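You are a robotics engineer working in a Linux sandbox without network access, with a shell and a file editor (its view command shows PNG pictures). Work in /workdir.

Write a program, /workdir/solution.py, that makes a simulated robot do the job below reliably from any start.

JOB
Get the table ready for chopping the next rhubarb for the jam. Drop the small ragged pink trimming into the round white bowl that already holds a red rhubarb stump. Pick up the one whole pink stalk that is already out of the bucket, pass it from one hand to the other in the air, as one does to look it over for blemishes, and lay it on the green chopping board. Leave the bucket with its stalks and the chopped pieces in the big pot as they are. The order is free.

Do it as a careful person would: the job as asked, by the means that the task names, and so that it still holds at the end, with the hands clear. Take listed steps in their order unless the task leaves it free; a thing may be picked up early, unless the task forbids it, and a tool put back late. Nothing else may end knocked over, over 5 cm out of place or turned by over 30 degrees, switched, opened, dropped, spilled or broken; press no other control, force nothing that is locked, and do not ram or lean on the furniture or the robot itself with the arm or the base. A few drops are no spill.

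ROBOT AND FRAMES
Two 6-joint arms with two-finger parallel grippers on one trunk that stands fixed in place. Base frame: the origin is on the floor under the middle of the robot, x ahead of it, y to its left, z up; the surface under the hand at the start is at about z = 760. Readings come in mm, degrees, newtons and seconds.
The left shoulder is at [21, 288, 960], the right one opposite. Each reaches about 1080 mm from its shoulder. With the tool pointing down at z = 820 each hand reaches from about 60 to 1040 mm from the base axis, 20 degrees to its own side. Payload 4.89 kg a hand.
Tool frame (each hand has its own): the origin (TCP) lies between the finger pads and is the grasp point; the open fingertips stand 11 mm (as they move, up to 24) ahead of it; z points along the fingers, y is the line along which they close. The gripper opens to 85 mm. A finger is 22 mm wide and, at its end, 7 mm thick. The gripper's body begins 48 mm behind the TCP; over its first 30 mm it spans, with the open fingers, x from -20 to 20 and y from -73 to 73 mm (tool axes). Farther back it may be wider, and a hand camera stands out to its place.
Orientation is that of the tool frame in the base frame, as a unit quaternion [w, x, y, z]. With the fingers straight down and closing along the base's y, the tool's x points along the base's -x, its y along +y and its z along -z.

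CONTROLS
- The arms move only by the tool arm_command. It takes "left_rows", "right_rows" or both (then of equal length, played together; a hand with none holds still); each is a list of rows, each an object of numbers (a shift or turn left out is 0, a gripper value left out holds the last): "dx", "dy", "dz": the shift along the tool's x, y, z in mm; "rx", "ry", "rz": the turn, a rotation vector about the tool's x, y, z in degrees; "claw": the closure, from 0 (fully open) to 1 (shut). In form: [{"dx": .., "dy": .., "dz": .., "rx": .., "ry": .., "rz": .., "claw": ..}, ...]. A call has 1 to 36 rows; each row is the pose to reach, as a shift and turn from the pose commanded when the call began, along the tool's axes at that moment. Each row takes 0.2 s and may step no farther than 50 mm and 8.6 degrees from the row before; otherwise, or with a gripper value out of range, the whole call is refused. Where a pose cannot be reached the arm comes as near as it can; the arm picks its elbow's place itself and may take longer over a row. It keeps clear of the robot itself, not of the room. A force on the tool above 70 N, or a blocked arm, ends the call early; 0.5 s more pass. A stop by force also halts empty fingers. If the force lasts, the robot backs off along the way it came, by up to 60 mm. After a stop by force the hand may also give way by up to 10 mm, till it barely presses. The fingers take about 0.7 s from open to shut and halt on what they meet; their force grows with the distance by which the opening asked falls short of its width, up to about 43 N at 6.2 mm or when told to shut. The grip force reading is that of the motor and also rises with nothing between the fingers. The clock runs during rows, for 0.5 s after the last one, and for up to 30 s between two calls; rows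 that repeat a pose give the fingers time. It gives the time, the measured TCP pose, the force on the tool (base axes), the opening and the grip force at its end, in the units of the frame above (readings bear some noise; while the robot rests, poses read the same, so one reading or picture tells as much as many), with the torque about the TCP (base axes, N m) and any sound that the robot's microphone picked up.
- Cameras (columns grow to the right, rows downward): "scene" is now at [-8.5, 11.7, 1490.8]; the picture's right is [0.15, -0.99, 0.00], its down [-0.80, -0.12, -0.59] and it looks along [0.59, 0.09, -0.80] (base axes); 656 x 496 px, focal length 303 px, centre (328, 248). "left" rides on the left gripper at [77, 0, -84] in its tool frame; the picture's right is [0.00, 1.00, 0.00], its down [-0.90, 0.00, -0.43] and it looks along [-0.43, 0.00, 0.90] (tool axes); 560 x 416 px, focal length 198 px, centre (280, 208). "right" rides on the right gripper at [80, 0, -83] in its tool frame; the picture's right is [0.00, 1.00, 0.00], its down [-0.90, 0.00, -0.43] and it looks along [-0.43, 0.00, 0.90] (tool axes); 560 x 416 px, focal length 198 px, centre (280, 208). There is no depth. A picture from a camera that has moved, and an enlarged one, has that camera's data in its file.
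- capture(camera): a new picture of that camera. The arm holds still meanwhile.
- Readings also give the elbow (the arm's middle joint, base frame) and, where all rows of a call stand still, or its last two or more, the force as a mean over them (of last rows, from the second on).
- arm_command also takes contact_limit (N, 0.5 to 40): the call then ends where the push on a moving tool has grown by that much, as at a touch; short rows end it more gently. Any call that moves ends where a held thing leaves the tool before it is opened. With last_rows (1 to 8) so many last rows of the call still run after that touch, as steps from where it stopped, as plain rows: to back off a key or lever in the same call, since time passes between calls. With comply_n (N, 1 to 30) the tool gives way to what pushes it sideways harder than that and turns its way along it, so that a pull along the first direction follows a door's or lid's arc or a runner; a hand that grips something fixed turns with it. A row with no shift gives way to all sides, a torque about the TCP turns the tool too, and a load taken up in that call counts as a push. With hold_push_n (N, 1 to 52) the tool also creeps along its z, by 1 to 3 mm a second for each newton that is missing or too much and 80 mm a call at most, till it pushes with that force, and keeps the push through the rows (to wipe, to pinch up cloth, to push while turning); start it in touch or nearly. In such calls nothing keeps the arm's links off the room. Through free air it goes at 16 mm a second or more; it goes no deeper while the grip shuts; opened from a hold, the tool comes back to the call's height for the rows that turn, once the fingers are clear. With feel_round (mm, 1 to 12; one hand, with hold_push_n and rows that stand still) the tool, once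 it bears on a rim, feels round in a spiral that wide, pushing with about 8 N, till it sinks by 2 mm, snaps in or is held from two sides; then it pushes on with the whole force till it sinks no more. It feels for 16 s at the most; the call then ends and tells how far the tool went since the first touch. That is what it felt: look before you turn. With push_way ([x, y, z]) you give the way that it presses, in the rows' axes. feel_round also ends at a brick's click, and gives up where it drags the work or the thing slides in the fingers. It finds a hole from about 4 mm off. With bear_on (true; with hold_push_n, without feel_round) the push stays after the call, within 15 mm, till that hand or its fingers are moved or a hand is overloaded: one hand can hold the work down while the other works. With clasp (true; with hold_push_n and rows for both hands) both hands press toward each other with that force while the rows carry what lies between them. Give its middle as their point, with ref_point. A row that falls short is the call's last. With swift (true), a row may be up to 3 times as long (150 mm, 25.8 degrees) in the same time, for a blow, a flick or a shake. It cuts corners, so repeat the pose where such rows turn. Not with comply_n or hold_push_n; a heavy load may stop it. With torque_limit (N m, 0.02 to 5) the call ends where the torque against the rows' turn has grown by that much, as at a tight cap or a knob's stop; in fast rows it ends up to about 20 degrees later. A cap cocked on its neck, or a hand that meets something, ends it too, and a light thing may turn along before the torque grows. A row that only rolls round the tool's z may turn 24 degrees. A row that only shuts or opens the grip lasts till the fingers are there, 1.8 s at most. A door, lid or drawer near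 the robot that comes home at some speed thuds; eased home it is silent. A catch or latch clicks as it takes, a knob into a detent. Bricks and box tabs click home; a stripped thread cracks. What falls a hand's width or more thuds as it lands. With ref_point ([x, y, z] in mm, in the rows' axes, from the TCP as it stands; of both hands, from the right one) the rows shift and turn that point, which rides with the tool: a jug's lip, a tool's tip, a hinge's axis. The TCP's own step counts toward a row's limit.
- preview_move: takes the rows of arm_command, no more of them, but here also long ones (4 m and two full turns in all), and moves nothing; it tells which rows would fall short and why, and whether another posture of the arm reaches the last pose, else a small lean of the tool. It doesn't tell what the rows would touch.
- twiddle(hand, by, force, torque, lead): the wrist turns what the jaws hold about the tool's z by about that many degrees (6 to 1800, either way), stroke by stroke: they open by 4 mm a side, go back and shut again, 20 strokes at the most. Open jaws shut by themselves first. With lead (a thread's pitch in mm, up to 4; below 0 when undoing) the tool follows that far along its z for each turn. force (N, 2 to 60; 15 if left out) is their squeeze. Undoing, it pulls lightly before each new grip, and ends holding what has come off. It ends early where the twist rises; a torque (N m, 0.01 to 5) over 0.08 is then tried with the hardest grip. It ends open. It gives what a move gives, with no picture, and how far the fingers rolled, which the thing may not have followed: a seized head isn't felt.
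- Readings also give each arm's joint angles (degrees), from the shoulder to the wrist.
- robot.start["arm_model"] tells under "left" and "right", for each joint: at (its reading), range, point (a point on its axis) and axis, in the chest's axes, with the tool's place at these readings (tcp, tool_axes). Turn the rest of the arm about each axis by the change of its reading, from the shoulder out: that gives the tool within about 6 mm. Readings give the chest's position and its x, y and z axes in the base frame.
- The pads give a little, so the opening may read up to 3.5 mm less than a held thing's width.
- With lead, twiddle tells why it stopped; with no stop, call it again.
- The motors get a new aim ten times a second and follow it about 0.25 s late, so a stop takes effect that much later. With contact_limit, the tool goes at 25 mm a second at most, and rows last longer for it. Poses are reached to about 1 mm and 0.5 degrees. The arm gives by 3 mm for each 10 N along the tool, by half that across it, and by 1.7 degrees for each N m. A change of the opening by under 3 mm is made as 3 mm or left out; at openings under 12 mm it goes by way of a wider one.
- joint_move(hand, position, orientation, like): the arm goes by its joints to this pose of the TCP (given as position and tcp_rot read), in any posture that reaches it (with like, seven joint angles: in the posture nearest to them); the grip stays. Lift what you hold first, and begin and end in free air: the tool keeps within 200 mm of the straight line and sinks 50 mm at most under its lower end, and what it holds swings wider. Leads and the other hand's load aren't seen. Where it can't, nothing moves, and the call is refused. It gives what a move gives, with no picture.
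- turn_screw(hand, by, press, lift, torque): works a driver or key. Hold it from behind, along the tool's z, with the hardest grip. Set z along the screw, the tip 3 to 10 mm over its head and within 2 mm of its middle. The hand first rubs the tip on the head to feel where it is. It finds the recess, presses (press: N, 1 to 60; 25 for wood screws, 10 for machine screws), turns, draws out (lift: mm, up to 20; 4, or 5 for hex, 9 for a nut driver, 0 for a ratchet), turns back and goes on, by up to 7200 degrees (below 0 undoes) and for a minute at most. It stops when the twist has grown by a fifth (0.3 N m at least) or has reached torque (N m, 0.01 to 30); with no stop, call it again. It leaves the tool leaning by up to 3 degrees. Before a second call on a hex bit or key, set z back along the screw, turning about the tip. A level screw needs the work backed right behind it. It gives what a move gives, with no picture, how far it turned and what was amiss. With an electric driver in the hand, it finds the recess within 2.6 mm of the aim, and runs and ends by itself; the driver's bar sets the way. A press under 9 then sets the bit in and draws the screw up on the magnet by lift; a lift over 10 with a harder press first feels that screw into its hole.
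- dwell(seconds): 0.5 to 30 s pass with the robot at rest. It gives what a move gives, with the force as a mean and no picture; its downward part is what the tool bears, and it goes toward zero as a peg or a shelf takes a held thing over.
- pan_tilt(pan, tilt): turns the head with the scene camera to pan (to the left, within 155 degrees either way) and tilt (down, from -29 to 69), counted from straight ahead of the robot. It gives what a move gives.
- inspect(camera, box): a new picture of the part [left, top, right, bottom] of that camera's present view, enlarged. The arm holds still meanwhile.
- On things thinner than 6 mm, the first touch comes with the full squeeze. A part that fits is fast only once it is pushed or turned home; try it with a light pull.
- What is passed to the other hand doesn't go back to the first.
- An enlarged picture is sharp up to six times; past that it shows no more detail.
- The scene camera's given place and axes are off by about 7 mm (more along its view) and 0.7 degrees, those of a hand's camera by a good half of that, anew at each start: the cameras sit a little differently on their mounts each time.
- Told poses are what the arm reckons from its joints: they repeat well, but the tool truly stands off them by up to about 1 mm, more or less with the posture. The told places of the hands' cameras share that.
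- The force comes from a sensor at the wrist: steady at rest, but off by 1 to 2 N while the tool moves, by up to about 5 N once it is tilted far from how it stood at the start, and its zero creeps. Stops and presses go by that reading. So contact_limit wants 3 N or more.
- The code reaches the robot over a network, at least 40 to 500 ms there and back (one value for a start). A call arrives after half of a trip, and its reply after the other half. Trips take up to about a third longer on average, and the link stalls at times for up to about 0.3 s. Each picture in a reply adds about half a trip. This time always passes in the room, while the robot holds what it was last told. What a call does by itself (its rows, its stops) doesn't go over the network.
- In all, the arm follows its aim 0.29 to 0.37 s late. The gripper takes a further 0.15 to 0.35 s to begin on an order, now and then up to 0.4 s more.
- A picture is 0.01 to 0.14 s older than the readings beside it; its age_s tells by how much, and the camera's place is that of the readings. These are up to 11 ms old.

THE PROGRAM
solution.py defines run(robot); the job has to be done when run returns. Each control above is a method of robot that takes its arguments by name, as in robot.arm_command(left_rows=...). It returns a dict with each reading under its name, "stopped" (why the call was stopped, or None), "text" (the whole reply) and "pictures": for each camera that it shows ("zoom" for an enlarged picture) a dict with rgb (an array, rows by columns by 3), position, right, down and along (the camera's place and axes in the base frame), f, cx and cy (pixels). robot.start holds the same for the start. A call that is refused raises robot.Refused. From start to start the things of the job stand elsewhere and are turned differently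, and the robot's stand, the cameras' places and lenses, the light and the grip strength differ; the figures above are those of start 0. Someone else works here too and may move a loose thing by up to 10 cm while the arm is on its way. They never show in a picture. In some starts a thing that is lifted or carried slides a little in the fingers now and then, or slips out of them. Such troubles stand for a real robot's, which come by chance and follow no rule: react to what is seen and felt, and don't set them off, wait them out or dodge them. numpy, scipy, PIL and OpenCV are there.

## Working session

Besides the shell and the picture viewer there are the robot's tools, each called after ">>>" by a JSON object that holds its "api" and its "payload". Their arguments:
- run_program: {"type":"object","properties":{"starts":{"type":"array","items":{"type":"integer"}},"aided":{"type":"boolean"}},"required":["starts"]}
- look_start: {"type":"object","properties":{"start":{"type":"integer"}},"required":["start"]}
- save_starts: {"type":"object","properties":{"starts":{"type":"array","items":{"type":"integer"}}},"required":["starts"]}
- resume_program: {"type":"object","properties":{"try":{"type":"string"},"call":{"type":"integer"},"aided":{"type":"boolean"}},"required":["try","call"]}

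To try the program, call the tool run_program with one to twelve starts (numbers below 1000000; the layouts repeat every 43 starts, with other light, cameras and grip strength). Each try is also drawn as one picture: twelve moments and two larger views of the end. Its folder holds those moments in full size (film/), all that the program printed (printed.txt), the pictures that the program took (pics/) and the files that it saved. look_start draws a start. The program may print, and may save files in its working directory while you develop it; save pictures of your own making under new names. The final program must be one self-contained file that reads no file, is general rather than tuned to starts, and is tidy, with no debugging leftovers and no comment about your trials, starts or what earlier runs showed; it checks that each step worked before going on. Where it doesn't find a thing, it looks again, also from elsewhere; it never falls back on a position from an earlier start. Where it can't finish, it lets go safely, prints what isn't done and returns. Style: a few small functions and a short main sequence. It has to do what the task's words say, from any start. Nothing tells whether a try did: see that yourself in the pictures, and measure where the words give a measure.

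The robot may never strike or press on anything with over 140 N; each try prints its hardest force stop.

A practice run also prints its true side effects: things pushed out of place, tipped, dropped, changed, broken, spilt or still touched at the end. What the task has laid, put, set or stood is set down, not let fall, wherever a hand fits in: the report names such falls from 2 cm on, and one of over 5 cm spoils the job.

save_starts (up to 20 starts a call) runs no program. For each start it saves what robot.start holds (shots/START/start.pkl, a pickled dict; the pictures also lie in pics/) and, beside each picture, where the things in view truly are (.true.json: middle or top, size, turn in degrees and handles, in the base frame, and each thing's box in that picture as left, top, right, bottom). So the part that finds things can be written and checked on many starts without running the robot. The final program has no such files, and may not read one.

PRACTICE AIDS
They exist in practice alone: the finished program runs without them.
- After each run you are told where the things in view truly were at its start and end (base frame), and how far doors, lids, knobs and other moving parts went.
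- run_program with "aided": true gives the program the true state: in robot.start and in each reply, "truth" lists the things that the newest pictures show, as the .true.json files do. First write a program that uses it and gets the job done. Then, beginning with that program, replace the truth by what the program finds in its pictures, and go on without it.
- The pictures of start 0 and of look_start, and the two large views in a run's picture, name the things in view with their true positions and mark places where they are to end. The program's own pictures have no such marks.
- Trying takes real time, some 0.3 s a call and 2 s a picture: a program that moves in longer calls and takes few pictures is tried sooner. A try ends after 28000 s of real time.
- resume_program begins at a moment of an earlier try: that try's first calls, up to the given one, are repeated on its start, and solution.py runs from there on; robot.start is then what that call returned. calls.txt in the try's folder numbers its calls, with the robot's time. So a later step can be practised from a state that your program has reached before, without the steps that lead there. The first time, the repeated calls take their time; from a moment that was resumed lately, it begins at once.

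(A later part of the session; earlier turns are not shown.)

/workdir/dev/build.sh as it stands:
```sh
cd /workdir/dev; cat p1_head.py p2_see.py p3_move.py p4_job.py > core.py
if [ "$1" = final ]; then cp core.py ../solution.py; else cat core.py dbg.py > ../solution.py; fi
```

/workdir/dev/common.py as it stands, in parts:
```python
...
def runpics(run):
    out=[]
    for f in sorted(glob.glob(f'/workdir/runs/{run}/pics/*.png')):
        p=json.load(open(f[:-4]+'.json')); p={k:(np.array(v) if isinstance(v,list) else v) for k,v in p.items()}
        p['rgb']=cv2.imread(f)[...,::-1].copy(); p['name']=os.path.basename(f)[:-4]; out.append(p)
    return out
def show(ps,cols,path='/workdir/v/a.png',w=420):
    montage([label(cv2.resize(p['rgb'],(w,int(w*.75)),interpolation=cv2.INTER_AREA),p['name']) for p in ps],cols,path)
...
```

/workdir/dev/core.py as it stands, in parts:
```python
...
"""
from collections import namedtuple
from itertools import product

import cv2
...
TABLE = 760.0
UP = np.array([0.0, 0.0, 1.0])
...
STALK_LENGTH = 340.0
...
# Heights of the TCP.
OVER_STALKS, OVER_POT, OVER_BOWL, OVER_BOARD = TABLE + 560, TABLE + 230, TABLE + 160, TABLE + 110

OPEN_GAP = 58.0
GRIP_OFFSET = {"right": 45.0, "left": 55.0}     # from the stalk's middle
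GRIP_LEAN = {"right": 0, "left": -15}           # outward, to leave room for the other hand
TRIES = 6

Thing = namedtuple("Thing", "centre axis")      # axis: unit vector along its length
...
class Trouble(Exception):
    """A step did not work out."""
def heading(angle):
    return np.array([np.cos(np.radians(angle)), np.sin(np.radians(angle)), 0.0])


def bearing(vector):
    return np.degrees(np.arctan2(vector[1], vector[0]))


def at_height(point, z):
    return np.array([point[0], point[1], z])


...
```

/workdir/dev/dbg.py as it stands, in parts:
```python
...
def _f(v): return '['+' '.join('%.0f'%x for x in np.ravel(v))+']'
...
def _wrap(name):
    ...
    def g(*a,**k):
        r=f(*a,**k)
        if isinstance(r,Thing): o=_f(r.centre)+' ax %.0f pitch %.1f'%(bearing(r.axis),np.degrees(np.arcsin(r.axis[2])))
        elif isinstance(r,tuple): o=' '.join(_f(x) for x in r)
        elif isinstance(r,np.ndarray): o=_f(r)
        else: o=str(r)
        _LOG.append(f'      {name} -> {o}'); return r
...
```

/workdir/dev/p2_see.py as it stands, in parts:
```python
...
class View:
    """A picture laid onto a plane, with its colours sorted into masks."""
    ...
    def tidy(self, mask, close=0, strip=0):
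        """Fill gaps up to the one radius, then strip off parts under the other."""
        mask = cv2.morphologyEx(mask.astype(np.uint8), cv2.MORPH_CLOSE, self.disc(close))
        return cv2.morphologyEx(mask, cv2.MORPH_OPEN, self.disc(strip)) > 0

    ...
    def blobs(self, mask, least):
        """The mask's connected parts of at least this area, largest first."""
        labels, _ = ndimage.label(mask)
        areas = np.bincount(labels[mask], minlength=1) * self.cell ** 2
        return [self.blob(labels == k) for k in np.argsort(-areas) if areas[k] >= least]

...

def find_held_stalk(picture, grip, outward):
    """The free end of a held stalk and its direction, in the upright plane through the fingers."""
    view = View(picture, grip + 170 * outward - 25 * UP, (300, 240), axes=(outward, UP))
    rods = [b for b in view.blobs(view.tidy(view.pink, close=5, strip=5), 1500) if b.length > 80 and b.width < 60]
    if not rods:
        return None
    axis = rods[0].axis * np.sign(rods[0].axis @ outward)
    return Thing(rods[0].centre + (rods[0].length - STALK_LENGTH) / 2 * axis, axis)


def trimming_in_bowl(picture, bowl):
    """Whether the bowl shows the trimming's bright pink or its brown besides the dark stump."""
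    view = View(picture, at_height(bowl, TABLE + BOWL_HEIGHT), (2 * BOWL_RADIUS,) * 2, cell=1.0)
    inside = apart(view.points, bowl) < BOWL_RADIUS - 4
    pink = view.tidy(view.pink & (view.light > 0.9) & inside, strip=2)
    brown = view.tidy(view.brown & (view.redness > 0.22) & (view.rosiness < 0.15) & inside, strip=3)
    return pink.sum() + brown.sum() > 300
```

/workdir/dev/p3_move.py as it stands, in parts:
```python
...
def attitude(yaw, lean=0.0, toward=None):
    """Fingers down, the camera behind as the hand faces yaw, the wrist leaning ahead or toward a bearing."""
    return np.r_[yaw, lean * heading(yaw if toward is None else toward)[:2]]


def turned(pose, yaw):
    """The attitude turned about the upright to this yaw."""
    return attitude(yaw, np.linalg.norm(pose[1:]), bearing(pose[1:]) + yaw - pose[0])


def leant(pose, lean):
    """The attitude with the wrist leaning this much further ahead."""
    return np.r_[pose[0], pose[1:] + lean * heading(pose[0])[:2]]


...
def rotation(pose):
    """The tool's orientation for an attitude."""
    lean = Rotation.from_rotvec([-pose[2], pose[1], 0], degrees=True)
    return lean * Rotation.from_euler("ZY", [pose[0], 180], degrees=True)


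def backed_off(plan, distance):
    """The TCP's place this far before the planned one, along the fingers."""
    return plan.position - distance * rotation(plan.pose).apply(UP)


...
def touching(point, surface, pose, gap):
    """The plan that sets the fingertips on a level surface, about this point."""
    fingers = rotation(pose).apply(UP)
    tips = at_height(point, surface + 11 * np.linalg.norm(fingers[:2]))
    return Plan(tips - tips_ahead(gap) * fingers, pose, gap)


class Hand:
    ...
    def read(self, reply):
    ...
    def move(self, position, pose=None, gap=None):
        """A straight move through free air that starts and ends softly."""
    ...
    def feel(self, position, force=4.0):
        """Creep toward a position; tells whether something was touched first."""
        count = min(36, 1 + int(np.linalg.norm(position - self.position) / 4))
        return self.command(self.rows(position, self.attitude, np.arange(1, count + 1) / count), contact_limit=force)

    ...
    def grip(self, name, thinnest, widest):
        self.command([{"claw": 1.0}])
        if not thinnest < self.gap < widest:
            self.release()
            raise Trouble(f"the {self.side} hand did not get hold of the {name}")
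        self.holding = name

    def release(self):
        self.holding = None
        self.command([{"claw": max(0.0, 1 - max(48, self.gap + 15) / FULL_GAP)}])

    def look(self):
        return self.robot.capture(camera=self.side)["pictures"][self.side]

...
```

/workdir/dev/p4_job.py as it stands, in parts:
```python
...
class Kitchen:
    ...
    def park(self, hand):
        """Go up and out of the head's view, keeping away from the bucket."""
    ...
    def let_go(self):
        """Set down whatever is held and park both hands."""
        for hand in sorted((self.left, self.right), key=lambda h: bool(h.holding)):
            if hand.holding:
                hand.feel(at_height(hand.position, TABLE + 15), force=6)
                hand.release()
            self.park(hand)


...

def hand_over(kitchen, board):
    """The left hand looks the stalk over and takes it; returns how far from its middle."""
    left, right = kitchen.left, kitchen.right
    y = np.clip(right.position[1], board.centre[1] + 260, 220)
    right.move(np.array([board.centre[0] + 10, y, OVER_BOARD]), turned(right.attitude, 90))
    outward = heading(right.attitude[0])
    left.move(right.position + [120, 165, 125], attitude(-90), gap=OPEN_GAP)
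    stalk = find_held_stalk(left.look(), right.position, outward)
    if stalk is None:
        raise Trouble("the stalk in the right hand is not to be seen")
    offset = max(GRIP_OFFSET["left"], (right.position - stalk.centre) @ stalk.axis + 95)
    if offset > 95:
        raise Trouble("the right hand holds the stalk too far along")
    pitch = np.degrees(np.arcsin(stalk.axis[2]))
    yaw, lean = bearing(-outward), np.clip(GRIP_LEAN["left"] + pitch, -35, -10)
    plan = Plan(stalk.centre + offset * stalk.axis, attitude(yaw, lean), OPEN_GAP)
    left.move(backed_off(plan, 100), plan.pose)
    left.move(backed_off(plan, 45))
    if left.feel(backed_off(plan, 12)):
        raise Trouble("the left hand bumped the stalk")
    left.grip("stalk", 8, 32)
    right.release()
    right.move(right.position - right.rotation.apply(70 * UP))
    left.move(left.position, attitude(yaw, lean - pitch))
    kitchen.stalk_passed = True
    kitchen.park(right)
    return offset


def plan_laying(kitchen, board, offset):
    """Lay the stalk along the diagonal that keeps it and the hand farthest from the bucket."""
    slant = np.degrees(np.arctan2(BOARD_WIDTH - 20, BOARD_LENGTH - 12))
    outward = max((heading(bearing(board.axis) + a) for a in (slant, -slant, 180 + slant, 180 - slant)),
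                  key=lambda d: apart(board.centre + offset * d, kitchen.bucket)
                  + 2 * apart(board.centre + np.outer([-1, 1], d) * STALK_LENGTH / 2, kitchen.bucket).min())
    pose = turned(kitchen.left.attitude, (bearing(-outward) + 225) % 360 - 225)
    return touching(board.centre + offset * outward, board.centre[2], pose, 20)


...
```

```bash
cd /workdir/dev; python - <<'E'
s=open('p1_head.py').read()
s=s.replace("from collections import namedtuple\n","from collections import namedtuple\nfrom contextlib import suppress\n")
s=s.replace("OVER_STALKS, OVER_POT, OVER_BOWL, OVER_BOARD = TABLE + 560, TABLE + 230, TABLE + 160, TABLE + 110\n",
 "OVER_STALKS, OVER_POT, OVER_BOWL, OVER_BOARD = TABLE + 560, TABLE + 230, TABLE + 160, TABLE + 110\nPASSING = TABLE + 140\n")
open('p1_head.py','w').write(s)

s=open('p2_see.py').read()
a=s.index("def find_held_stalk("); b=s.index("def trimming_in_bowl(")
s=s[:a]+'''def find_held_stalk(picture, grip, outward):
    """How far a held stalk sticks out from the grip, and its upward slope, in the upright plane through it."""
    view = View(picture, grip + 170 * outward - 25 * UP, (300, 240), axes=(outward, UP))
    rods = [b for b in view.blobs(view.tidy(view.pink, close=5, strip=5), 1500) if b.length > 80 and b.width < 60]
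    if not rods:
        return None
    axis = rods[0].axis * np.sign(rods[0].axis @ outward)
    return (rods[0].centre - grip) @ outward + rods[0].length / 2, np.degrees(np.arcsin(axis[2]))


'''+s[b:]
open('p2_see.py','w').write(s)

s=open('p3_move.py').read()
s=s.replace('''    def look(self):''','''    def tip_height(self):
        return self.position[2] - touching(self.position, 0, self.attitude, self.gap).position[2]

    def look(self):''')
open('p3_move.py','w').write(s)

s=open('p4_job.py').read()
s=s.replace("""                hand.feel(at_height(hand.position, TABLE + 15), force=6)
""","""                with suppress(Trouble):
                    hand.feel(at_height(hand.position, TABLE + 15), force=6)
""")
a=s.index("def hand_over("); b=s.index("def plan_laying(")
s=s[:a]+'''def plan_taking(kitchen):
    """Look the held stalk over; returns the left hand's plan, its distance from the middle, and the stalk's slope."""
    left, right = kitchen.left, kitchen.right
    outward = heading(right.attitude[0])
    left.move(right.position + [120, 165, 125], attitude(-90), gap=OPEN_GAP)
    seen = find_held_stalk(left.look(), right.position, outward)
    if seen is None or seen[0] < STALK_LENGTH / 2:
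        raise Trouble("the stalk does not stick out of the right hand as it should")
    middle = seen[0] - STALK_LENGTH / 2
    slope = seen[1] - np.clip(seen[1], -SLOPE_ERROR, SLOPE_ERROR)
    spacing = max(middle + GRIP_OFFSET["left"], 95)
    underside = right.tip_height() + spacing * np.tan(np.radians(slope))
    pose = attitude(bearing(-outward), np.clip(GRIP_LEAN["left"] + slope, -35, -10))
    return touching(right.position + spacing * outward, underside - 7, pose, 20), spacing - middle, slope


def hand_over(kitchen, board):
    """Pass the stalk from the right hand to the left, which ends holding it level; returns how far from its middle."""
    left, right = kitchen.left, kitchen.right
    y = np.clip(right.position[1], board.centre[1] + 260, 220)
    right.move(np.array([board.centre[0] + 10, y, PASSING]), turned(right.attitude, 90))
    plan, offset, slope = plan_taking(kitchen)
    left.move(backed_off(plan, 90), plan.pose)
    left.move(backed_off(plan, 35))
    if left.feel(plan.position):
        raise Trouble("the left hand bumped the stalk")
    left.grip("stalk", 8, 32)
    right.release()
    right.move(right.position - right.rotation.apply(70 * UP))
    left.move(left.position, leant(plan.pose, -slope))
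    kitchen.stalk_passed = True
    kitchen.park(right)
    return offset


'''+s[b:]
open('p4_job.py','w').write(s)
s=open('p1_head.py').read()
s=s.replace("TRIES = 6\n","SLOPE_ERROR = 3.0                               # of a held stalk in the hand camera's slanted view\nTRIES = 6\n")
open('p1_head.py','w').write(s)
s=open('dbg.py').read()
s=s.replace("elif isinstance(r,tuple): o=' '.join(_f(x) for x in r)","elif isinstance(r,tuple): o=' '.join((' '.join(_f(y) for y in x) if isinstance(x,Plan) else '%.1f'%x if np.ndim(x)==0 else _f(x)) for x in r)")
open('dbg.py','w').write(s)
E
bash build.sh; awk 'length>120' core.py; python -c "exec(open('../solution.py').read())"; grep -h "held_stalk" -B1 ../runs/01[23]_*/log.txt | grep -v '^--' | paste - - | cut -c1-130
```

```text
49 capture left <stalk [366 264 854] y89 t1>	      find_held_stalk -> [365 267 867] ax 90 pitch -3.6
49 capture left <stalk [463 207 853] y-89 t2>	      find_held_stalk -> [464 208 863] ax 90 pitch 2.2
61 capture left <stalk [368 237 854] y-89 t1>	      find_held_stalk -> [369 235 848] ax 90 pitch 2.8
49 capture left <stalk [414 232 853] y90 t2>	      find_held_stalk -> [415 233 853] ax 90 pitch -2.5
61 capture left <stalk [418 226 852] y90 t1>	      find_held_stalk -> [418 230 848] ax 90 pitch -0.4
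49 capture left <stalk [468 253 851] y90 t4>	      find_held_stalk -> [467 254 855] ax 90 pitch -6.5
61 capture left <stalk [405 261 853] y-89 t0>	      find_held_stalk -> [406 254 854] ax 90 pitch 1.3
49 capture left <stalk [411 204 852] y-89 t3>	      find_held_stalk -> [411 205 854] ax 90 pitch -1.6
50 capture left <stalk [380 200 854] y90 t0>	      find_held_stalk -> [380 202 859] ax 90 pitch -0.9
49 capture left <stalk [419 222 853] y90 t1>	      find_held_stalk -> [419 222 848] ax 90 pitch -1.6
49 capture left <stalk [476 240 853] y90 t0>	      find_held_stalk -> [476 241 849] ax 90 pitch -2.0
73 capture left <stalk [474 218 853] y-89 t0>	      find_held_stalk -> [475 219 851] ax 90 pitch 1.3
49 capture left <stalk [374 199 855] y90 t2>	      find_held_stalk -> [374 202 872] ax 90 pitch -1.5
78 capture left <stalk [374 214 852] y90 t17>	      find_held_stalk -> [373 216 868] ax 90 pitch -5.0
61 capture left <stalk [441 265 853] y-89 t1>	      find_held_stalk -> [442 267 865] ax 90 pitch 1.1
61 capture left <stalk [469 217 854] y-89 t0>	      find_held_stalk -> [471 211 852] ax 90 pitch 2.3
49 capture left <stalk [420 244 854] y90 t2>	      find_held_stalk -> [419 240 842] ax 90 pitch -1.4
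65 capture left <stalk [415 267 854] y-89 t1>	      find_held_stalk -> [415 262 848] ax 90 pitch 1.7
49 capture left <stalk [477 223 854] y90 t0>	      find_held_stalk -> [476 226 863] ax 90 pitch -1.7
49 capture left <stalk [466 258 854] y-89 t0>	      find_held_stalk -> [467 252 862] ax 90 pitch 0.3
49 capture left <stalk [418 255 854] y-89 t2>	      find_held_stalk -> [419 252 848] ax 90 pitch 2.1
49 capture left <stalk [363 227 854] y90 t2>	      find_held_stalk -> [362 230 848] ax 90 pitch -1.3
61 capture left <stalk [369 234 853] y-89 t1>	      find_held_stalk -> [370 233 863] ax 90 pitch 1.2
63 capture left <stalk [429 235 853] y89 t2>	      find_held_stalk -> [428 232 834] ax 90 pitch -2.4
```

>>> {"api": "run_program", "payload": {"starts": [86,87,88,96,97,101,103,105,106,108,110,115], "aided": true}}

```text
start 86: the program ran to its end; ended at 266 s after 143 calls; force stops 0; side effects: none; picture: runs/014_start86/film.png
truly, at the start (base frame, mm): rhubarb trimming middle [566.0, -58.0, 765.0], turned -83.0 degrees; scrap bowl middle [710.0, -130.0, 794.0], turned 90.0 degrees; rhubarb stalk middle [354.0, 214.0, 769.0], turned 86.0 degrees; chopping board middle [374.0, -128.0, 764.0], turned 91.0 degrees; rhubarb stalk middle [481.0, -423.0, 1023.0], turned 97.0 degrees; rhubarb stalk middle [540.0, -470.0, 988.0], turned 88.0 degrees; rhubarb stalk middle [527.0, -448.0, 959.0], turned -9.0 degrees; rhubarb stalk middle [496.0, -402.0, 959.0], turned 40.0 degrees; rhubarb stalk middle [565.0, -484.0, 933.0], turned -31.0 degrees; rhubarb stalk middle [539.0, -429.0, 907.0], turned 7.0 degrees; rhubarb stalk middle [439.0, -476.0, 996.0], turned 163.0 degrees; rhubarb stalk middle [497.0, -465.0, 913.0], turned -7.0 degrees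; rhubarb stalk middle [472.0, -472.0, 934.0], turned 119.0 degrees; rhubarb stalk middle [519.0, -456.0, 897.0], turned 1.0 degrees; rhubarb stalk middle [508.0, -497.0, 914.0], turned -66.0 degrees; rhubarb stalk middle [402.0, -387.0, 962.0], turned 91.0 degrees
truly, at the end (base frame, mm): rhubarb trimming middle [566.0, -58.0, 765.0], turned -83.0 degrees; scrap bowl middle [710.0, -130.0, 794.0], turned 90.0 degrees; rhubarb stalk middle [343.0, -125.0, 777.0], turned 59.0 degrees; chopping board middle [374.0, -128.0, 764.0], turned 91.0 degrees; rhubarb stalk middle [402.0, -387.0, 962.0], turned 91.0 degrees; rhubarb stalk middle [481.0, -423.0, 1023.0], turned 97.0 degrees; rhubarb stalk middle [387.0, -470.0, 1001.0], turned 152.0 degrees; sugar tub middle [560.0, 500.0, 833.0], turned 50.0 degrees; rhubarb stalk middle [377.0, -461.0, 967.0], turned 109.0 degrees; rhubarb stalk middle [439.0, -476.0, 996.0], turned 163.0 degrees; rhubarb stalk middle [379.0, -516.0, 991.0], turned 134.0 degrees; rhubarb stalk middle [373.0, -515.0, 975.0], turned 180.0 degrees
truly, parts that move: bucket handle turns from 0 (shut) to 251 (open) degrees: -0 at the start, -0 to -0 on the way, -0 at the end; shutter button slides from 0 (shut) to 2 (open) mm: -0 at the start, -0 to -0 on the way, -0 at the end
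starting over: the trimming is no longer where it was seen
starting over: the trimming is no longer where it was seen
starting over: the trimming is no longer where it was seen
starting over: the trimming is no longer where it was seen
starting over: the trimming is no longer where it was seen
starting over: the trimming is no longer where it was seen
not done: the trimming into the bowl
done: the stalk onto the board

start 87: the simulator could not run this start; take another

start 88: the program ran to its end; ended at 131 s after 70 calls; force stops 0; side effects: none; picture: runs/014_start88/film.png
truly, at the start (base frame, mm): rhubarb trimming middle [665.0, -115.0, 765.0], turned -88.0 degrees; scrap bowl middle [810.0, -180.0, 794.0], turned 90.0 degrees; rhubarb stalk middle [475.0, 141.0, 769.0], turned -138.0 degrees; chopping board middle [474.0, -179.0, 764.0], turned 91.0 degrees; rhubarb stalk middle [502.0, -437.0, 962.0], turned 91.0 degrees; rhubarb stalk middle [581.0, -473.0, 1023.0], turned 97.0 degrees; rhubarb stalk middle [477.0, -511.0, 967.0], turned 109.0 degrees; rhubarb stalk middle [487.0, -520.0, 1001.0], turned 152.0 degrees; rhubarb stalk middle [596.0, -452.0, 959.0], turned 40.0 degrees; rhubarb stalk middle [561.0, -439.0, 902.0], turned 95.0 degrees; rhubarb stalk middle [538.0, -526.0, 996.0], turned 163.0 degrees; rhubarb stalk middle [527.0, -486.0, 901.0], turned 58.0 degrees; stock pot middle [763.0, 124.0, 840.0], turned 94.0 degrees; rhubarb stalk middle [500.0, -552.0, 969.0], turned -155.0 degrees; rhubarb stalk middle [521.0, -546.0, 961.0], turned 115.0 degrees; rhubarb stalk middle [479.0, -566.0, 991.0], turned 134.0 degrees
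truly, at the end (base frame, mm): rhubarb trimming middle [809.0, -166.0, 790.0], turned -93.0 degrees; scrap bowl middle [810.0, -180.0, 794.0], turned 90.0 degrees; rhubarb stalk middle [472.0, -171.0, 777.0], turned -121.0 degrees; chopping board middle [474.0, -179.0, 764.0], turned 91.0 degrees
truly, parts that move: shutter button slides from 0 (shut) to 2 (open) mm: -0 at the start, -0 to -0 on the way, -0 at the end; bucket handle turns from 0 (shut) to 251 (open) degrees: -0 at the start, -0 to -0 on the way, -0 at the end
done: the trimming into the bowl
done: the stalk onto the board

start 96: the program ran to its end; ended at 147 s after 70 calls; force stops 0; side effects: none; picture: runs/014_start96/film.png
truly, at the start (base frame, mm): rhubarb trimming middle [561.0, -212.0, 765.0], turned 90.0 degrees; scrap bowl middle [710.0, -180.0, 794.0], turned 90.0 degrees; rhubarb stalk middle [319.0, 182.0, 769.0], turned 44.0 degrees; chopping board middle [374.0, -178.0, 764.0], turned 91.0 degrees; rhubarb stalk middle [481.0, -473.0, 1023.0], turned 97.0 degrees; rhubarb stalk middle [496.0, -452.0, 959.0], turned 40.0 degrees; rhubarb stalk middle [527.0, -498.0, 959.0], turned -9.0 degrees; rhubarb stalk middle [540.0, -520.0, 988.0], turned 88.0 degrees; rhubarb stalk middle [539.0, -479.0, 907.0], turned 7.0 degrees; rhubarb stalk middle [565.0, -534.0, 933.0], turned -31.0 degrees; rhubarb stalk middle [461.0, -438.0, 902.0], turned 95.0 degrees; rhubarb stalk middle [402.0, -437.0, 962.0], turned 91.0 degrees; rhubarb stalk middle [519.0, -506.0, 897.0], turned 1.0 degrees; rhubarb stalk middle [497.0, -515.0, 913.0], turned -7.0 degrees; rhubarb stalk middle [472.0, -522.0, 934.0], turned 119.0 degrees; bucket handle middle [542.0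, -529.0, 885.0], turned to -0.0 degrees (shut 0.0, open 251.0)
truly, at the end (base frame, mm): rhubarb trimming middle [713.0, -185.0, 796.0], turned 92.0 degrees; scrap bowl middle [710.0, -180.0, 794.0], turned 90.0 degrees; rhubarb stalk middle [370.0, -178.0, 777.0], turned 59.0 degrees; chopping board middle [374.0, -178.0, 764.0], turned 91.0 degrees; sugar tub middle [560.0, 450.0, 833.0], turned 50.0 degrees; rhubarb stalk middle [402.0, -437.0, 962.0], turned 91.0 degrees; rhubarb stalk middle [481.0, -473.0, 1023.0], turned 97.0 degrees; rhubarb stalk middle [387.0, -520.0, 1001.0], turned 152.0 degrees
truly, parts that move: bucket handle turns from 0 (shut) to 251 (open) degrees: -0 at the start, -0 to -0 on the way, -0 at the end; shutter button slides from 0 (shut) to 2 (open) mm: -0 at the start, -0 to -0 on the way, -0 at the end
done: the trimming into the bowl
done: the stalk onto the board

start 97: the program ran to its end; ended at 128 s after 70 calls; force stops 0; side effects: none; picture: runs/014_start97/film.png
truly, at the start (base frame, mm): rhubarb trimming middle [611.0, -263.0, 765.0], turned 90.0 degrees; scrap bowl middle [760.0, -230.0, 794.0], turned 90.0 degrees; rhubarb stalk middle [386.0, 138.0, 769.0], turned 118.0 degrees; chopping board middle [424.0, -229.0, 764.0], turned 91.0 degrees; rhubarb stalk middle [452.0, -487.0, 962.0], turned 91.0 degrees; rhubarb stalk middle [531.0, -523.0, 1023.0], turned 97.0 degrees; rhubarb stalk middle [437.0, -570.0, 1001.0], turned 152.0 degrees; rhubarb stalk middle [427.0, -561.0, 967.0], turned 109.0 degrees; rhubarb stalk middle [488.0, -576.0, 996.0], turned 163.0 degrees; rhubarb stalk middle [546.0, -502.0, 959.0], turned 40.0 degrees; rhubarb stalk middle [429.0,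 -616.0, 991.0], turned 134.0 degrees; rhubarb stalk middle [450.0, -602.0, 969.0], turned -155.0 degrees; rhubarb stalk middle [511.0, -489.0, 902.0], turned 95.0 degrees; rhubarb stalk middle [471.0, -596.0, 961.0], turned 115.0 degrees; stock pot middle [713.0, 74.0, 840.0], turned 94.0 degrees; rhubarb stalk middle [423.0, -615.0, 975.0], turned 180.0 degrees
truly, at the end (base frame, mm): rhubarb trimming middle [764.0, -242.0, 797.0], turned 81.0 degrees; scrap bowl middle [760.0, -230.0, 794.0], turned 90.0 degrees; rhubarb stalk middle [415.0, -231.0, 777.0], turned 60.0 degrees; chopping board middle [424.0, -229.0, 764.0], turned 91.0 degrees; sugar tub middle [610.0, 400.0, 833.0], turned 50.0 degrees
truly, parts that move: shutter button slides from 0 (shut) to 2 (open) mm: -0 at the start, -0 to -0 on the way, -0 at the end; bucket handle turns from 0 (shut) to 251 (open) degrees: -0 at the start, -0 to -0 on the way, -0 at the end
done: the trimming into the bowl
done: the stalk onto the board

start 101: the program ran to its end; ended at 136 s after 70 calls; force stops 0; side effects: none; picture: runs/014_start101/film.png
truly, at the start (base frame, mm): rhubarb trimming middle [611.0, -262.0, 765.0], turned 90.0 degrees; scrap bowl middle [760.0, -230.0, 794.0], turned 90.0 degrees; rhubarb stalk middle [454.0, 149.0, 769.0], turned -105.0 degrees; chopping board middle [424.0, -228.0, 764.0], turned 91.0 degrees; rhubarb stalk middle [452.0, -487.0, 962.0], turned 91.0 degrees; rhubarb stalk middle [531.0, -523.0, 1023.0], turned 97.0 degrees; rhubarb stalk middle [438.0, -570.0, 1001.0], turned 152.0 degrees; rhubarb stalk middle [427.0, -561.0, 967.0], turned 109.0 degrees; rhubarb stalk middle [546.0, -502.0, 959.0], turned 40.0 degrees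; stock pot middle [713.0, 74.0, 840.0], turned 94.0 degrees; rhubarb stalk middle [511.0, -488.0, 902.0], turned 95.0 degrees; rhubarb stalk middle [489.0, -576.0, 996.0], turned 163.0 degrees; rhubarb stalk middle [477.0, -536.0, 901.0], turned 58.0 degrees; rhubarb piece middle [678.0, 71.0, 775.0], turned 90.0 degrees; rhubarb piece middle [676.0, 106.0, 772.0], turned 90.0 degrees; rhubarb stalk middle [450.0, -602.0, 969.0], turned -155.0 degrees
truly, at the end (base frame, mm): rhubarb trimming middle [770.0, -248.0, 795.0], turned 102.0 degrees; scrap bowl middle [760.0, -230.0, 794.0], turned 90.0 degrees; rhubarb stalk middle [419.0, -233.0, 777.0], turned -121.0 degrees; chopping board middle [424.0, -228.0, 764.0], turned 91.0 degrees; sugar tub middle [610.0, 400.0, 833.0], turned 50.0 degrees
truly, parts that move: shutter button slides from 0 (shut) to 2 (open) mm: -0 at the start, -0 to -0 on the way, -0 at the end; bucket handle turns from 0 (shut) to 251 (open) degrees: -0 at the start, -0 to -0 on the way, -0 at the end
done: the trimming into the bowl
done: the stalk onto the board

start 103: the program ran to its end; ended at 154 s after 70 calls; force stops 0; side effects: none; picture: runs/014_start103/film.png
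truly, at the start (base frame, mm): rhubarb trimming middle [599.0, -147.0, 765.0], turned 175.0 degrees; scrap bowl middle [760.0, -180.0, 794.0], turned 90.0 degrees; rhubarb stalk middle [370.0, 214.0, 769.0], turned -95.0 degrees; chopping board middle [424.0, -179.0, 764.0], turned 91.0 degrees; rhubarb stalk middle [452.0, -437.0, 962.0], turned 91.0 degrees; rhubarb stalk middle [531.0, -473.0, 1023.0], turned 97.0 degrees; rhubarb stalk middle [437.0, -520.0, 1001.0], turned 152.0 degrees; rhubarb stalk middle [546.0, -452.0, 959.0], turned 40.0 degrees; rhubarb stalk middle [427.0, -511.0, 967.0], turned 109.0 degrees; rhubarb stalk middle [488.0, -526.0, 996.0], turned 163.0 degrees; rhubarb stalk middle [511.0, -439.0, 902.0], turned 95.0 degrees; rhubarb stalk middle [477.0, -486.0, 901.0], turned 58.0 degrees; rhubarb stalk middle [577.0, -498.0, 959.0], turned -9.0 degrees; rhubarb stalk middle [471.0, -546.0, 961.0], turned 115.0 degrees; rhubarb stalk middle [450.0, -552.0, 969.0], turned -155.0 degrees; rhubarb stalk middle [429.0, -566.0, 991.0], turned 134.0 degrees
truly, at the end (base frame, mm): rhubarb trimming middle [776.0, -181.0, 795.0], turned 175.0 degrees; scrap bowl middle [760.0, -180.0, 794.0], turned 90.0 degrees; rhubarb stalk middle [411.0, -173.0, 777.0], turned -122.0 degrees; chopping board middle [424.0, -179.0, 764.0], turned 91.0 degrees; sugar tub middle [610.0, 450.0, 833.0], turned 50.0 degrees; rhubarb stalk middle [452.0, -437.0, 962.0], turned 91.0 degrees
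truly, parts that move: shutter button slides from 0 (shut) to 2 (open) mm: -0 at the start, -0 to -0 on the way, -0 at the end; bucket handle turns from 0 (shut) to 251 (open) degrees: -0 at the start, -0 to -0 on the way, -0 at the end
done: the trimming into the bowl
done: the stalk onto the board

start 105: the program ran to its end; ended at 139 s after 70 calls; force stops 0; side effects: none; picture: runs/014_start105/film.png
truly, at the start (base frame, mm): rhubarb trimming middle [560.0, -88.0, 765.0], turned -150.0 degrees; scrap bowl middle [710.0, -130.0, 794.0], turned 90.0 degrees; rhubarb stalk middle [381.0, 328.0, 769.0], turned 78.0 degrees; chopping board middle [374.0, -129.0, 764.0], turned 91.0 degrees; rhubarb stalk middle [481.0, -423.0, 1023.0], turned 97.0 degrees; rhubarb stalk middle [496.0, -402.0, 959.0], turned 40.0 degrees; rhubarb stalk middle [527.0, -448.0, 959.0], turned -9.0 degrees; rhubarb stalk middle [540.0, -470.0, 988.0], turned 88.0 degrees; rhubarb stalk middle [539.0, -429.0, 907.0], turned 7.0 degrees; rhubarb stalk middle [402.0, -387.0, 962.0], turned 91.0 degrees; rhubarb stalk middle [461.0, -389.0, 902.0], turned 95.0 degrees; rhubarb stalk middle [565.0, -484.0, 933.0], turned -31.0 degrees; rhubarb stalk middle [518.0, -457.0, 897.0], turned 1.0 degrees; rhubarb stalk middle [438.0, -476.0, 996.0], turned 163.0 degrees; rhubarb stalk middle [497.0, -465.0, 913.0], turned -7.0 degrees; rhubarb stalk middle [471.0, -473.0, 934.0], turned 119.0 degrees
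truly, at the end (base frame, mm): rhubarb trimming middle [714.0, -125.0, 793.0], turned -153.0 degrees; scrap bowl middle [710.0, -130.0, 794.0], turned 90.0 degrees; rhubarb stalk middle [355.0, -128.0, 777.0], turned 58.0 degrees; chopping board middle [374.0, -129.0, 764.0], turned 91.0 degrees; rhubarb stalk middle [481.0, -423.0, 1023.0], turned 97.0 degrees; rhubarb stalk middle [402.0, -387.0, 962.0], turned 91.0 degrees; rhubarb stalk middle [387.0, -470.0, 1001.0], turned 152.0 degrees; sugar tub middle [560.0, 500.0, 833.0], turned 50.0 degrees; rhubarb stalk middle [377.0, -461.0, 967.0], turned 109.0 degrees; rhubarb stalk middle [438.0, -476.0, 996.0], turned 163.0 degrees; rhubarb stalk middle [379.0, -516.0, 991.0], turned 134.0 degrees; rhubarb stalk middle [373.0, -515.0, 975.0], turned 180.0 degrees
truly, parts that move: shutter button slides from 0 (shut) to 2 (open) mm: -0 at the start, -0 to -0 on the way, -0 at the end; bucket handle turns from 0 (shut) to 251 (open) degrees: -0 at the start, -0 to -0 on the way, -0 at the end
done: the trimming into the bowl
done: the stalk onto the board

start 106: the program ran to its end; ended at 144 s after 70 calls; force stops 0; side effects: none; picture: runs/014_start106/film.png
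truly, at the start (base frame, mm): rhubarb trimming middle [611.0, -262.0, 765.0], turned 90.0 degrees; scrap bowl middle [760.0, -230.0, 794.0], turned 90.0 degrees; rhubarb stalk middle [378.0, 171.0, 769.0], turned 137.0 degrees; chopping board middle [424.0, -228.0, 764.0], turned 91.0 degrees; stock pot middle [713.0, 74.0, 840.0], turned 94.0 degrees; rhubarb stalk middle [452.0, -487.0, 962.0], turned 91.0 degrees; rhubarb piece middle [673.0, 141.0, 772.0], turned 90.0 degrees; rhubarb piece middle [641.0, 104.0, 771.0], turned 90.0 degrees; rhubarb piece middle [676.0, 106.0, 772.0], turned 90.0 degrees; rhubarb piece middle [643.0, 69.0, 775.0], turned 90.0 degrees; rhubarb piece middle [708.0, 143.0, 772.0], turned 90.0 degrees; rhubarb piece middle [678.0, 71.0, 775.0], turned 90.0 degrees; rhubarb piece middle [711.0, 109.0, 772.0], turned 90.0 degrees; rhubarb stalk middle [531.0, -523.0, 1023.0], turned 97.0 degrees; rhubarb piece middle [743.0, 146.0, 772.0], turned 90.0 degrees; rhubarb piece middle [713.0, 74.0, 771.0], turned 90.0 degrees
truly, at the end (base frame, mm): rhubarb trimming middle [765.0, -236.0, 796.0], turned 91.0 degrees; scrap bowl middle [760.0, -230.0, 794.0], turned 90.0 degrees; rhubarb stalk middle [417.0, -231.0, 777.0], turned 60.0 degrees; chopping board middle [424.0, -228.0, 764.0], turned 91.0 degrees; sugar tub middle [610.0, 400.0, 833.0], turned 50.0 degrees
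truly, parts that move: shutter button slides from 0 (shut) to 2 (open) mm: -0 at the start, -0 to -0 on the way, -0 at the end; bucket handle turns from 0 (shut) to 251 (open) degrees: -0 at the start, -0 to -0 on the way, -0 at the end
done: the trimming into the bowl
done: the stalk onto the board

start 108: the program ran to its end; ended at 129 s after 70 calls; force stops 0; side effects: none; picture: runs/014_start108/film.png
truly, at the start (base frame, mm): rhubarb trimming middle [611.0, -263.0, 765.0], turned 90.0 degrees; scrap bowl middle [760.0, -230.0, 794.0], turned 90.0 degrees; rhubarb stalk middle [357.0, 100.0, 769.0], turned 128.0 degrees; chopping board middle [424.0, -229.0, 764.0], turned 91.0 degrees; rhubarb stalk middle [531.0, -523.0, 1023.0], turned 97.0 degrees; rhubarb stalk middle [590.0, -570.0, 988.0], turned 88.0 degrees; rhubarb stalk middle [546.0, -502.0, 959.0], turned 40.0 degrees; rhubarb stalk middle [577.0, -548.0, 959.0], turned -9.0 degrees; rhubarb stalk middle [452.0, -487.0, 962.0], turned 91.0 degrees; rhubarb stalk middle [488.0, -576.0, 996.0], turned 163.0 degrees; rhubarb stalk middle [589.0, -529.0, 907.0], turned 7.0 degrees; rhubarb stalk middle [615.0, -584.0, 933.0], turned -31.0 degrees; rhubarb stalk middle [511.0, -489.0, 902.0], turned 95.0 degrees; rhubarb stalk middle [521.0, -573.0, 934.0], turned 119.0 degrees; rhubarb stalk middle [547.0, -565.0, 913.0], turned -7.0 degrees; rhubarb stalk middle [568.0, -557.0, 897.0], turned 1.0 degrees
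truly, at the end (base frame, mm): rhubarb trimming middle [766.0, -243.0, 796.0], turned 91.0 degrees; scrap bowl middle [760.0, -230.0, 794.0], turned 90.0 degrees; rhubarb stalk middle [416.0, -233.0, 777.0], turned 59.0 degrees; chopping board middle [424.0, -229.0, 764.0], turned 91.0 degrees; sugar tub middle [610.0, 400.0, 833.0], turned 50.0 degrees
truly, parts that move: shutter button slides from 0 (shut) to 2 (open) mm: -0 at the start, -0 to -0 on the way, -0 at the end; bucket handle turns from 0 (shut) to 251 (open) degrees: -0 at the start, -0 to -0 on the way, -0 at the end
done: the trimming into the bowl
done: the stalk onto the board

start 110: the program ran to its end; ended at 142 s after 78 calls; force stops 0; side effects: none; picture: runs/014_start110/film.png
truly, at the start (base frame, mm): rhubarb trimming middle [670.0, -76.0, 765.0], turned 128.0 degrees; scrap bowl middle [810.0, -130.0, 794.0], turned 90.0 degrees; rhubarb stalk middle [385.0, 245.0, 769.0], turned -79.0 degrees; chopping board middle [474.0, -129.0, 764.0], turned 91.0 degrees; rhubarb stalk middle [502.0, -387.0, 962.0], turned 91.0 degrees; rhubarb stalk middle [581.0, -423.0, 1023.0], turned 97.0 degrees; rhubarb stalk middle [487.0, -470.0, 1001.0], turned 152.0 degrees; rhubarb stalk middle [477.0, -461.0, 967.0], turned 109.0 degrees; rhubarb stalk middle [596.0, -402.0, 959.0], turned 40.0 degrees; rhubarb stalk middle [538.0, -476.0, 996.0], turned 163.0 degrees; stock pot middle [763.0, 174.0, 840.0], turned 94.0 degrees; rhubarb stalk middle [561.0, -389.0, 902.0], turned 95.0 degrees; rhubarb stalk middle [527.0, -436.0, 901.0], turned 58.0 degrees; rhubarb stalk middle [479.0, -516.0, 991.0], turned 134.0 degrees; rhubarb stalk middle [500.0, -502.0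, 969.0], turned -155.0 degrees; rhubarb stalk middle [521.0, -496.0, 961.0], turned 115.0 degrees
truly, at the end (base frame, mm): rhubarb trimming middle [825.0, -141.0, 793.0], turned 124.0 degrees; scrap bowl middle [810.0, -130.0, 794.0], turned 90.0 degrees; rhubarb stalk middle [467.0, -123.0, 777.0], turned -121.0 degrees; chopping board middle [474.0, -129.0, 764.0], turned 91.0 degrees
truly, parts that move: shutter button slides from 0 (shut) to 2 (open) mm: -0 at the start, -0 to -0 on the way, -0 at the end; bucket handle turns from 0 (shut) to 251 (open) degrees: -0 at the start, -0 to -0 on the way, -0 at the end
done: the trimming into the bowl
done: the stalk onto the board

start 115: the program ran to its end; ended at 196 s after 118 calls; force stops 0; side effects: none; picture: runs/014_start115/film.png
truly, at the start (base frame, mm): rhubarb trimming middle [569.0, -74.0, 765.0], turned 97.0 degrees; scrap bowl middle [710.0, -130.0, 794.0], turned 90.0 degrees; rhubarb stalk middle [345.0, 229.0, 769.0], turned 72.0 degrees; chopping board middle [374.0, -128.0, 764.0], turned 91.0 degrees; rhubarb stalk middle [540.0, -470.0, 988.0], turned 88.0 degrees; rhubarb stalk middle [527.0, -448.0, 959.0], turned -9.0 degrees; rhubarb stalk middle [481.0, -423.0, 1023.0], turned 97.0 degrees; rhubarb stalk middle [496.0, -402.0, 959.0], turned 40.0 degrees; rhubarb stalk middle [539.0, -429.0, 907.0], turned 7.0 degrees; rhubarb stalk middle [565.0, -484.0, 933.0], turned -31.0 degrees; stock pot middle [663.0, 174.0, 840.0], turned 94.0 degrees; rhubarb stalk middle [519.0, -456.0, 897.0], turned 1.0 degrees; rhubarb stalk middle [497.0, -465.0, 913.0], turned -7.0 degrees; bucket handle middle [542.0, -479.0, 885.0], turned to -0.0 degrees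 (shut 0.0, open 251.0); rhubarb stalk middle [461.0, -388.0, 902.0], turned 95.0 degrees; rhubarb stalk middle [565.0, -490.0, 874.0], turned -22.0 degrees
truly, at the end (base frame, mm): rhubarb trimming middle [569.0, -74.0, 765.0], turned 97.0 degrees; scrap bowl middle [710.0, -130.0, 794.0], turned 90.0 degrees; rhubarb stalk middle [352.0, -132.0, 777.0], turned 59.0 degrees; chopping board middle [374.0, -129.0, 764.0], turned 91.0 degrees; rhubarb stalk middle [481.0, -423.0, 1023.0], turned 97.0 degrees; rhubarb stalk middle [402.0, -387.0, 962.0], turned 91.0 degrees; sugar tub middle [560.0, 500.0, 833.0], turned 50.0 degrees; rhubarb stalk middle [387.0, -470.0, 1001.0], turned 152.0 degrees; rhubarb stalk middle [377.0, -461.0, 967.0], turned 109.0 degrees; rhubarb stalk middle [439.0, -476.0, 996.0], turned 163.0 degrees; rhubarb stalk middle [379.0, -516.0, 991.0], turned 134.0 degrees; rhubarb stalk middle [373.0, -515.0, 975.0], turned 180.0 degrees
truly, parts that move: bucket handle turns from 0 (shut) to 251 (open) degrees: -0 at the start, -0 to -0 on the way, -0 at the end; shutter button slides from 0 (shut) to 2 (open) mm: -0 at the start, -0 to -0 on the way, -0 at the end
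starting over: the trimming is no longer where it was seen
starting over: the trimming is no longer where it was seen
starting over: the trimming is no longer where it was seen
starting over: the trimming is no longer where it was seen
starting over: the trimming is no longer where it was seen
starting over: the trimming is no longer where it was seen
not done: the trimming into the bowl
done: the stalk onto the board
```

```bash
cd /workdir; python dev/brief.py 014 | cut -c1-330; sed -n 1,48p runs/014_start86/log.txt | cut -c1-130;  sed -n 11,40p runs/014_start115/log.txt | cut -c1-130; cd dev; cat > t.py <<'E'
from common import *
ps=[p for p in runpics('014_start86') if p['name'].endswith('left')][1:5]+[p for p in runpics('014_start115') if p['name'].endswith('left')][1:3]
show(ps,3,w=560)
E
python t.py
```

```text
start101 bowl? T780 lg30.8 T779 rg16.8 p3.6 lg16.8 T794
start103 T780 lg31.5 T780 rg16.8 p2.3 lg16.8 T794
start105 T780 lg29.4 T780 rg16.6 p-0.7 lg16.6 T794
start106 bowl? T780 lg29.9 T779 rg16.8 p-0.3 lg16.8 T794
start108 bowl? T780 lg29.7 T780 rg16.7 p-2.5 lg16.7 T794
start110 trimming? trimming? trimming? T779 lg27.2 T780 rg16.8 p2.7 lg16.8 T794
start115 bucket? bowl? starting over: the trimming is no longer where it was seen bowl? starting over: the trimming is no longer where it was seen bowl? starting over: the trimming is no longer where it was seen bowl? starting over: the trimming is no longer where it was seen bowl? starting over: the trimming is no longer where 
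start86 trimming? trimming? starting over: the trimming is no longer where it was seen trimming? trimming? starting over: the trimming is no longer where it was seen trimming? trimming? starting over: the trimming is no longer where it was seen trimming? trimming? starting over: the trimming is no longer where it was seen trimmi
start88 T780 lg25.1 T779 rg17.1 p1.3 lg16.7 T794
start96 bowl? T780 lg27.5 T780 rg16.7 p-2.2 lg16.7 T794
start97 bowl? T780 lg27.0 T780 rg16.7 p-2.1 lg17.1 T794
1 t3.7 left [400 480 1200] q[-33 -23 0 100 77 90 -78] gap 85.1 F[-0 0 0] 
3 capture scene <trimming [566 -58 765] y-83 t3> <bowl [710 -130 794] y90 t0> <stalk [354 214 769] y86 t0> <board [374 -128 764] y
      find_bucket -> [432 -499 980]
4 capture right
      find_bucket -> [877 -796 980]
5 t8.3 right [680 -361 1126] q[-7 16 0 74 90 90 -7] gap 85.1 F[-0 1 0] feel 
6 t10.4 right [762 -260 1197] q[2 34 0 38 72 90 2] gap 85.1 F[0 1 -0] 
7 t12.9 right [600 -260 1320] q[3 14 0 47 61 90 3] gap 85.1 F[0 1 0] 
8 t16.4 right [250 -250 1320] q[10 -28 0 83 54 90 -20] gap 85.1 F[1 1 1] 
9 capture scene
      find_bucket -> [434 -496 980]
10 capture scene
      find_pot -> [647 166 920]
11 capture scene
      find_bowl -> [691 -130 828]
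12 capture scene
      find_trimming -> None
13 t22.2 left [569 -26 1022] q[30 25 0 77 102 90 -15] gap 85.1 F[-0 0 -0] 
      plan_drop -> [691 -130 814] [-45 -0 0] 48.0
14 t24.8 left [691 -130 920] q[32 53 0 46 98 90 -13] gap 85.1 F[-1 0 -0] 
15 capture left
      find_bowl -> [712 -129 828]
16 capture left
17 t26.7 left [653 -97 990] q[31 42 0 54 96 90 -14] gap 85.1 F[0 0 -0] 
18 t32.4 left [401 480 1202] q[-33 -22 0 99 76 90 -78] gap 85.1 F[0 -0 -0] 
      find_trimming -> [591 -63 768] ax -168 pitch 0.0
      plan_trimming -> [586 -64 782] [12 -15 -3] 58.0
19 t37.1 left [475 38 988] q[34 9 0 108 127 101 44] gap 58.5 F[-0 -0 0] 
20 t39.4 left [560 -70 883] q[37 33 0 91 134 101 48] gap 58.5 F[-1 -0 0] 
21 capture left
      find_trimming -> None
      find_bowl -> [710 -125 828]
#### starting over: the trimming is no longer where it was seen
22 t41.4 left [523 -34 991] q[37 20 0 93 123 101 48] gap 58.5 F[-1 -1 0] 
23 t46.3 left [402 480 1199] q[-33 -22 0 99 77 90 -78] gap 85.1 F[0 -0 0] 
24 capture scene
      find_bucket -> [434 -496 980]
25 capture scene
      find_pot -> [647 166 920]
26 capture scene
      find_bowl -> [691 -128 828]
27 capture scene
      find_trimming -> None
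28 t52.2 left [570 -22 1018] q[30 25 0 78 103 90 -16] gap 85.1 F[-1 -0 -0] 
      plan_drop -> [691 -128 814] [-45 -0 0] 48.0
29 t54.8 left [691 -128 919] q[32 53 0 46 98 90 -14] gap 85.1 F[-0 0 -0] 
30 capture left
      find_bowl -> [714 -129 828]
      find_bucket -> [450 -513 980]
10 capture scene
      find_pot -> [677 175 920]
11 capture scene
      find_bowl -> [721 -134 828]
12 capture scene
      find_trimming -> [553 -73 768] ax 8 pitch 0.0
      plan_trimming -> [553 -73 779] [8 0 0] 58.0
13 t22.6 left [446 33 991] q[31 9 0 103 112 90 38] gap 58.4 F[-0 1 -0] 
14 t25.1 left [553 -73 884] q[34 34 0 84 118 90 42] gap 58.4 F[-0 0 0] 
15 capture left
      find_trimming -> [547 -72 768] ax 12 pitch 0.0
      find_bowl -> None
      plan_trimming -> [547 -72 779] [12 0 0] 58.0
16 t27.1 left [548 -72 825] q[34 38 0 88 126 90 46] gap 58.4 F[-0 0 0] 
17 capture left
      find_trimming -> [546 -73 768] ax -28 pitch 0.0
#### starting over: the trimming is no longer where it was seen
18 t28.8 left [547 -72 880] q[34 34 0 85 119 90 46] gap 58.4 F[-0 0 -0] 
19 t30.9 left [513 -36 990] q[33 22 0 87 108 90 45] gap 58.4 F[0 0 -0] 
20 t35.8 left [400 480 1199] q[-33 -22 0 99 77 90 -78] gap 85.2 F[-0 -0 -0] 
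21 capture scene
      find_bucket -> [442 -515 980]
22 capture scene
      find_pot -> [671 178 920]
23 capture scene
      find_bowl -> [715 -132 828]
24 capture scene
      find_trimming -> [547 -72 768] ax 8 pitch 0.0
      plan_trimming -> [547 -72 779] [8 0 0] 58.0
```

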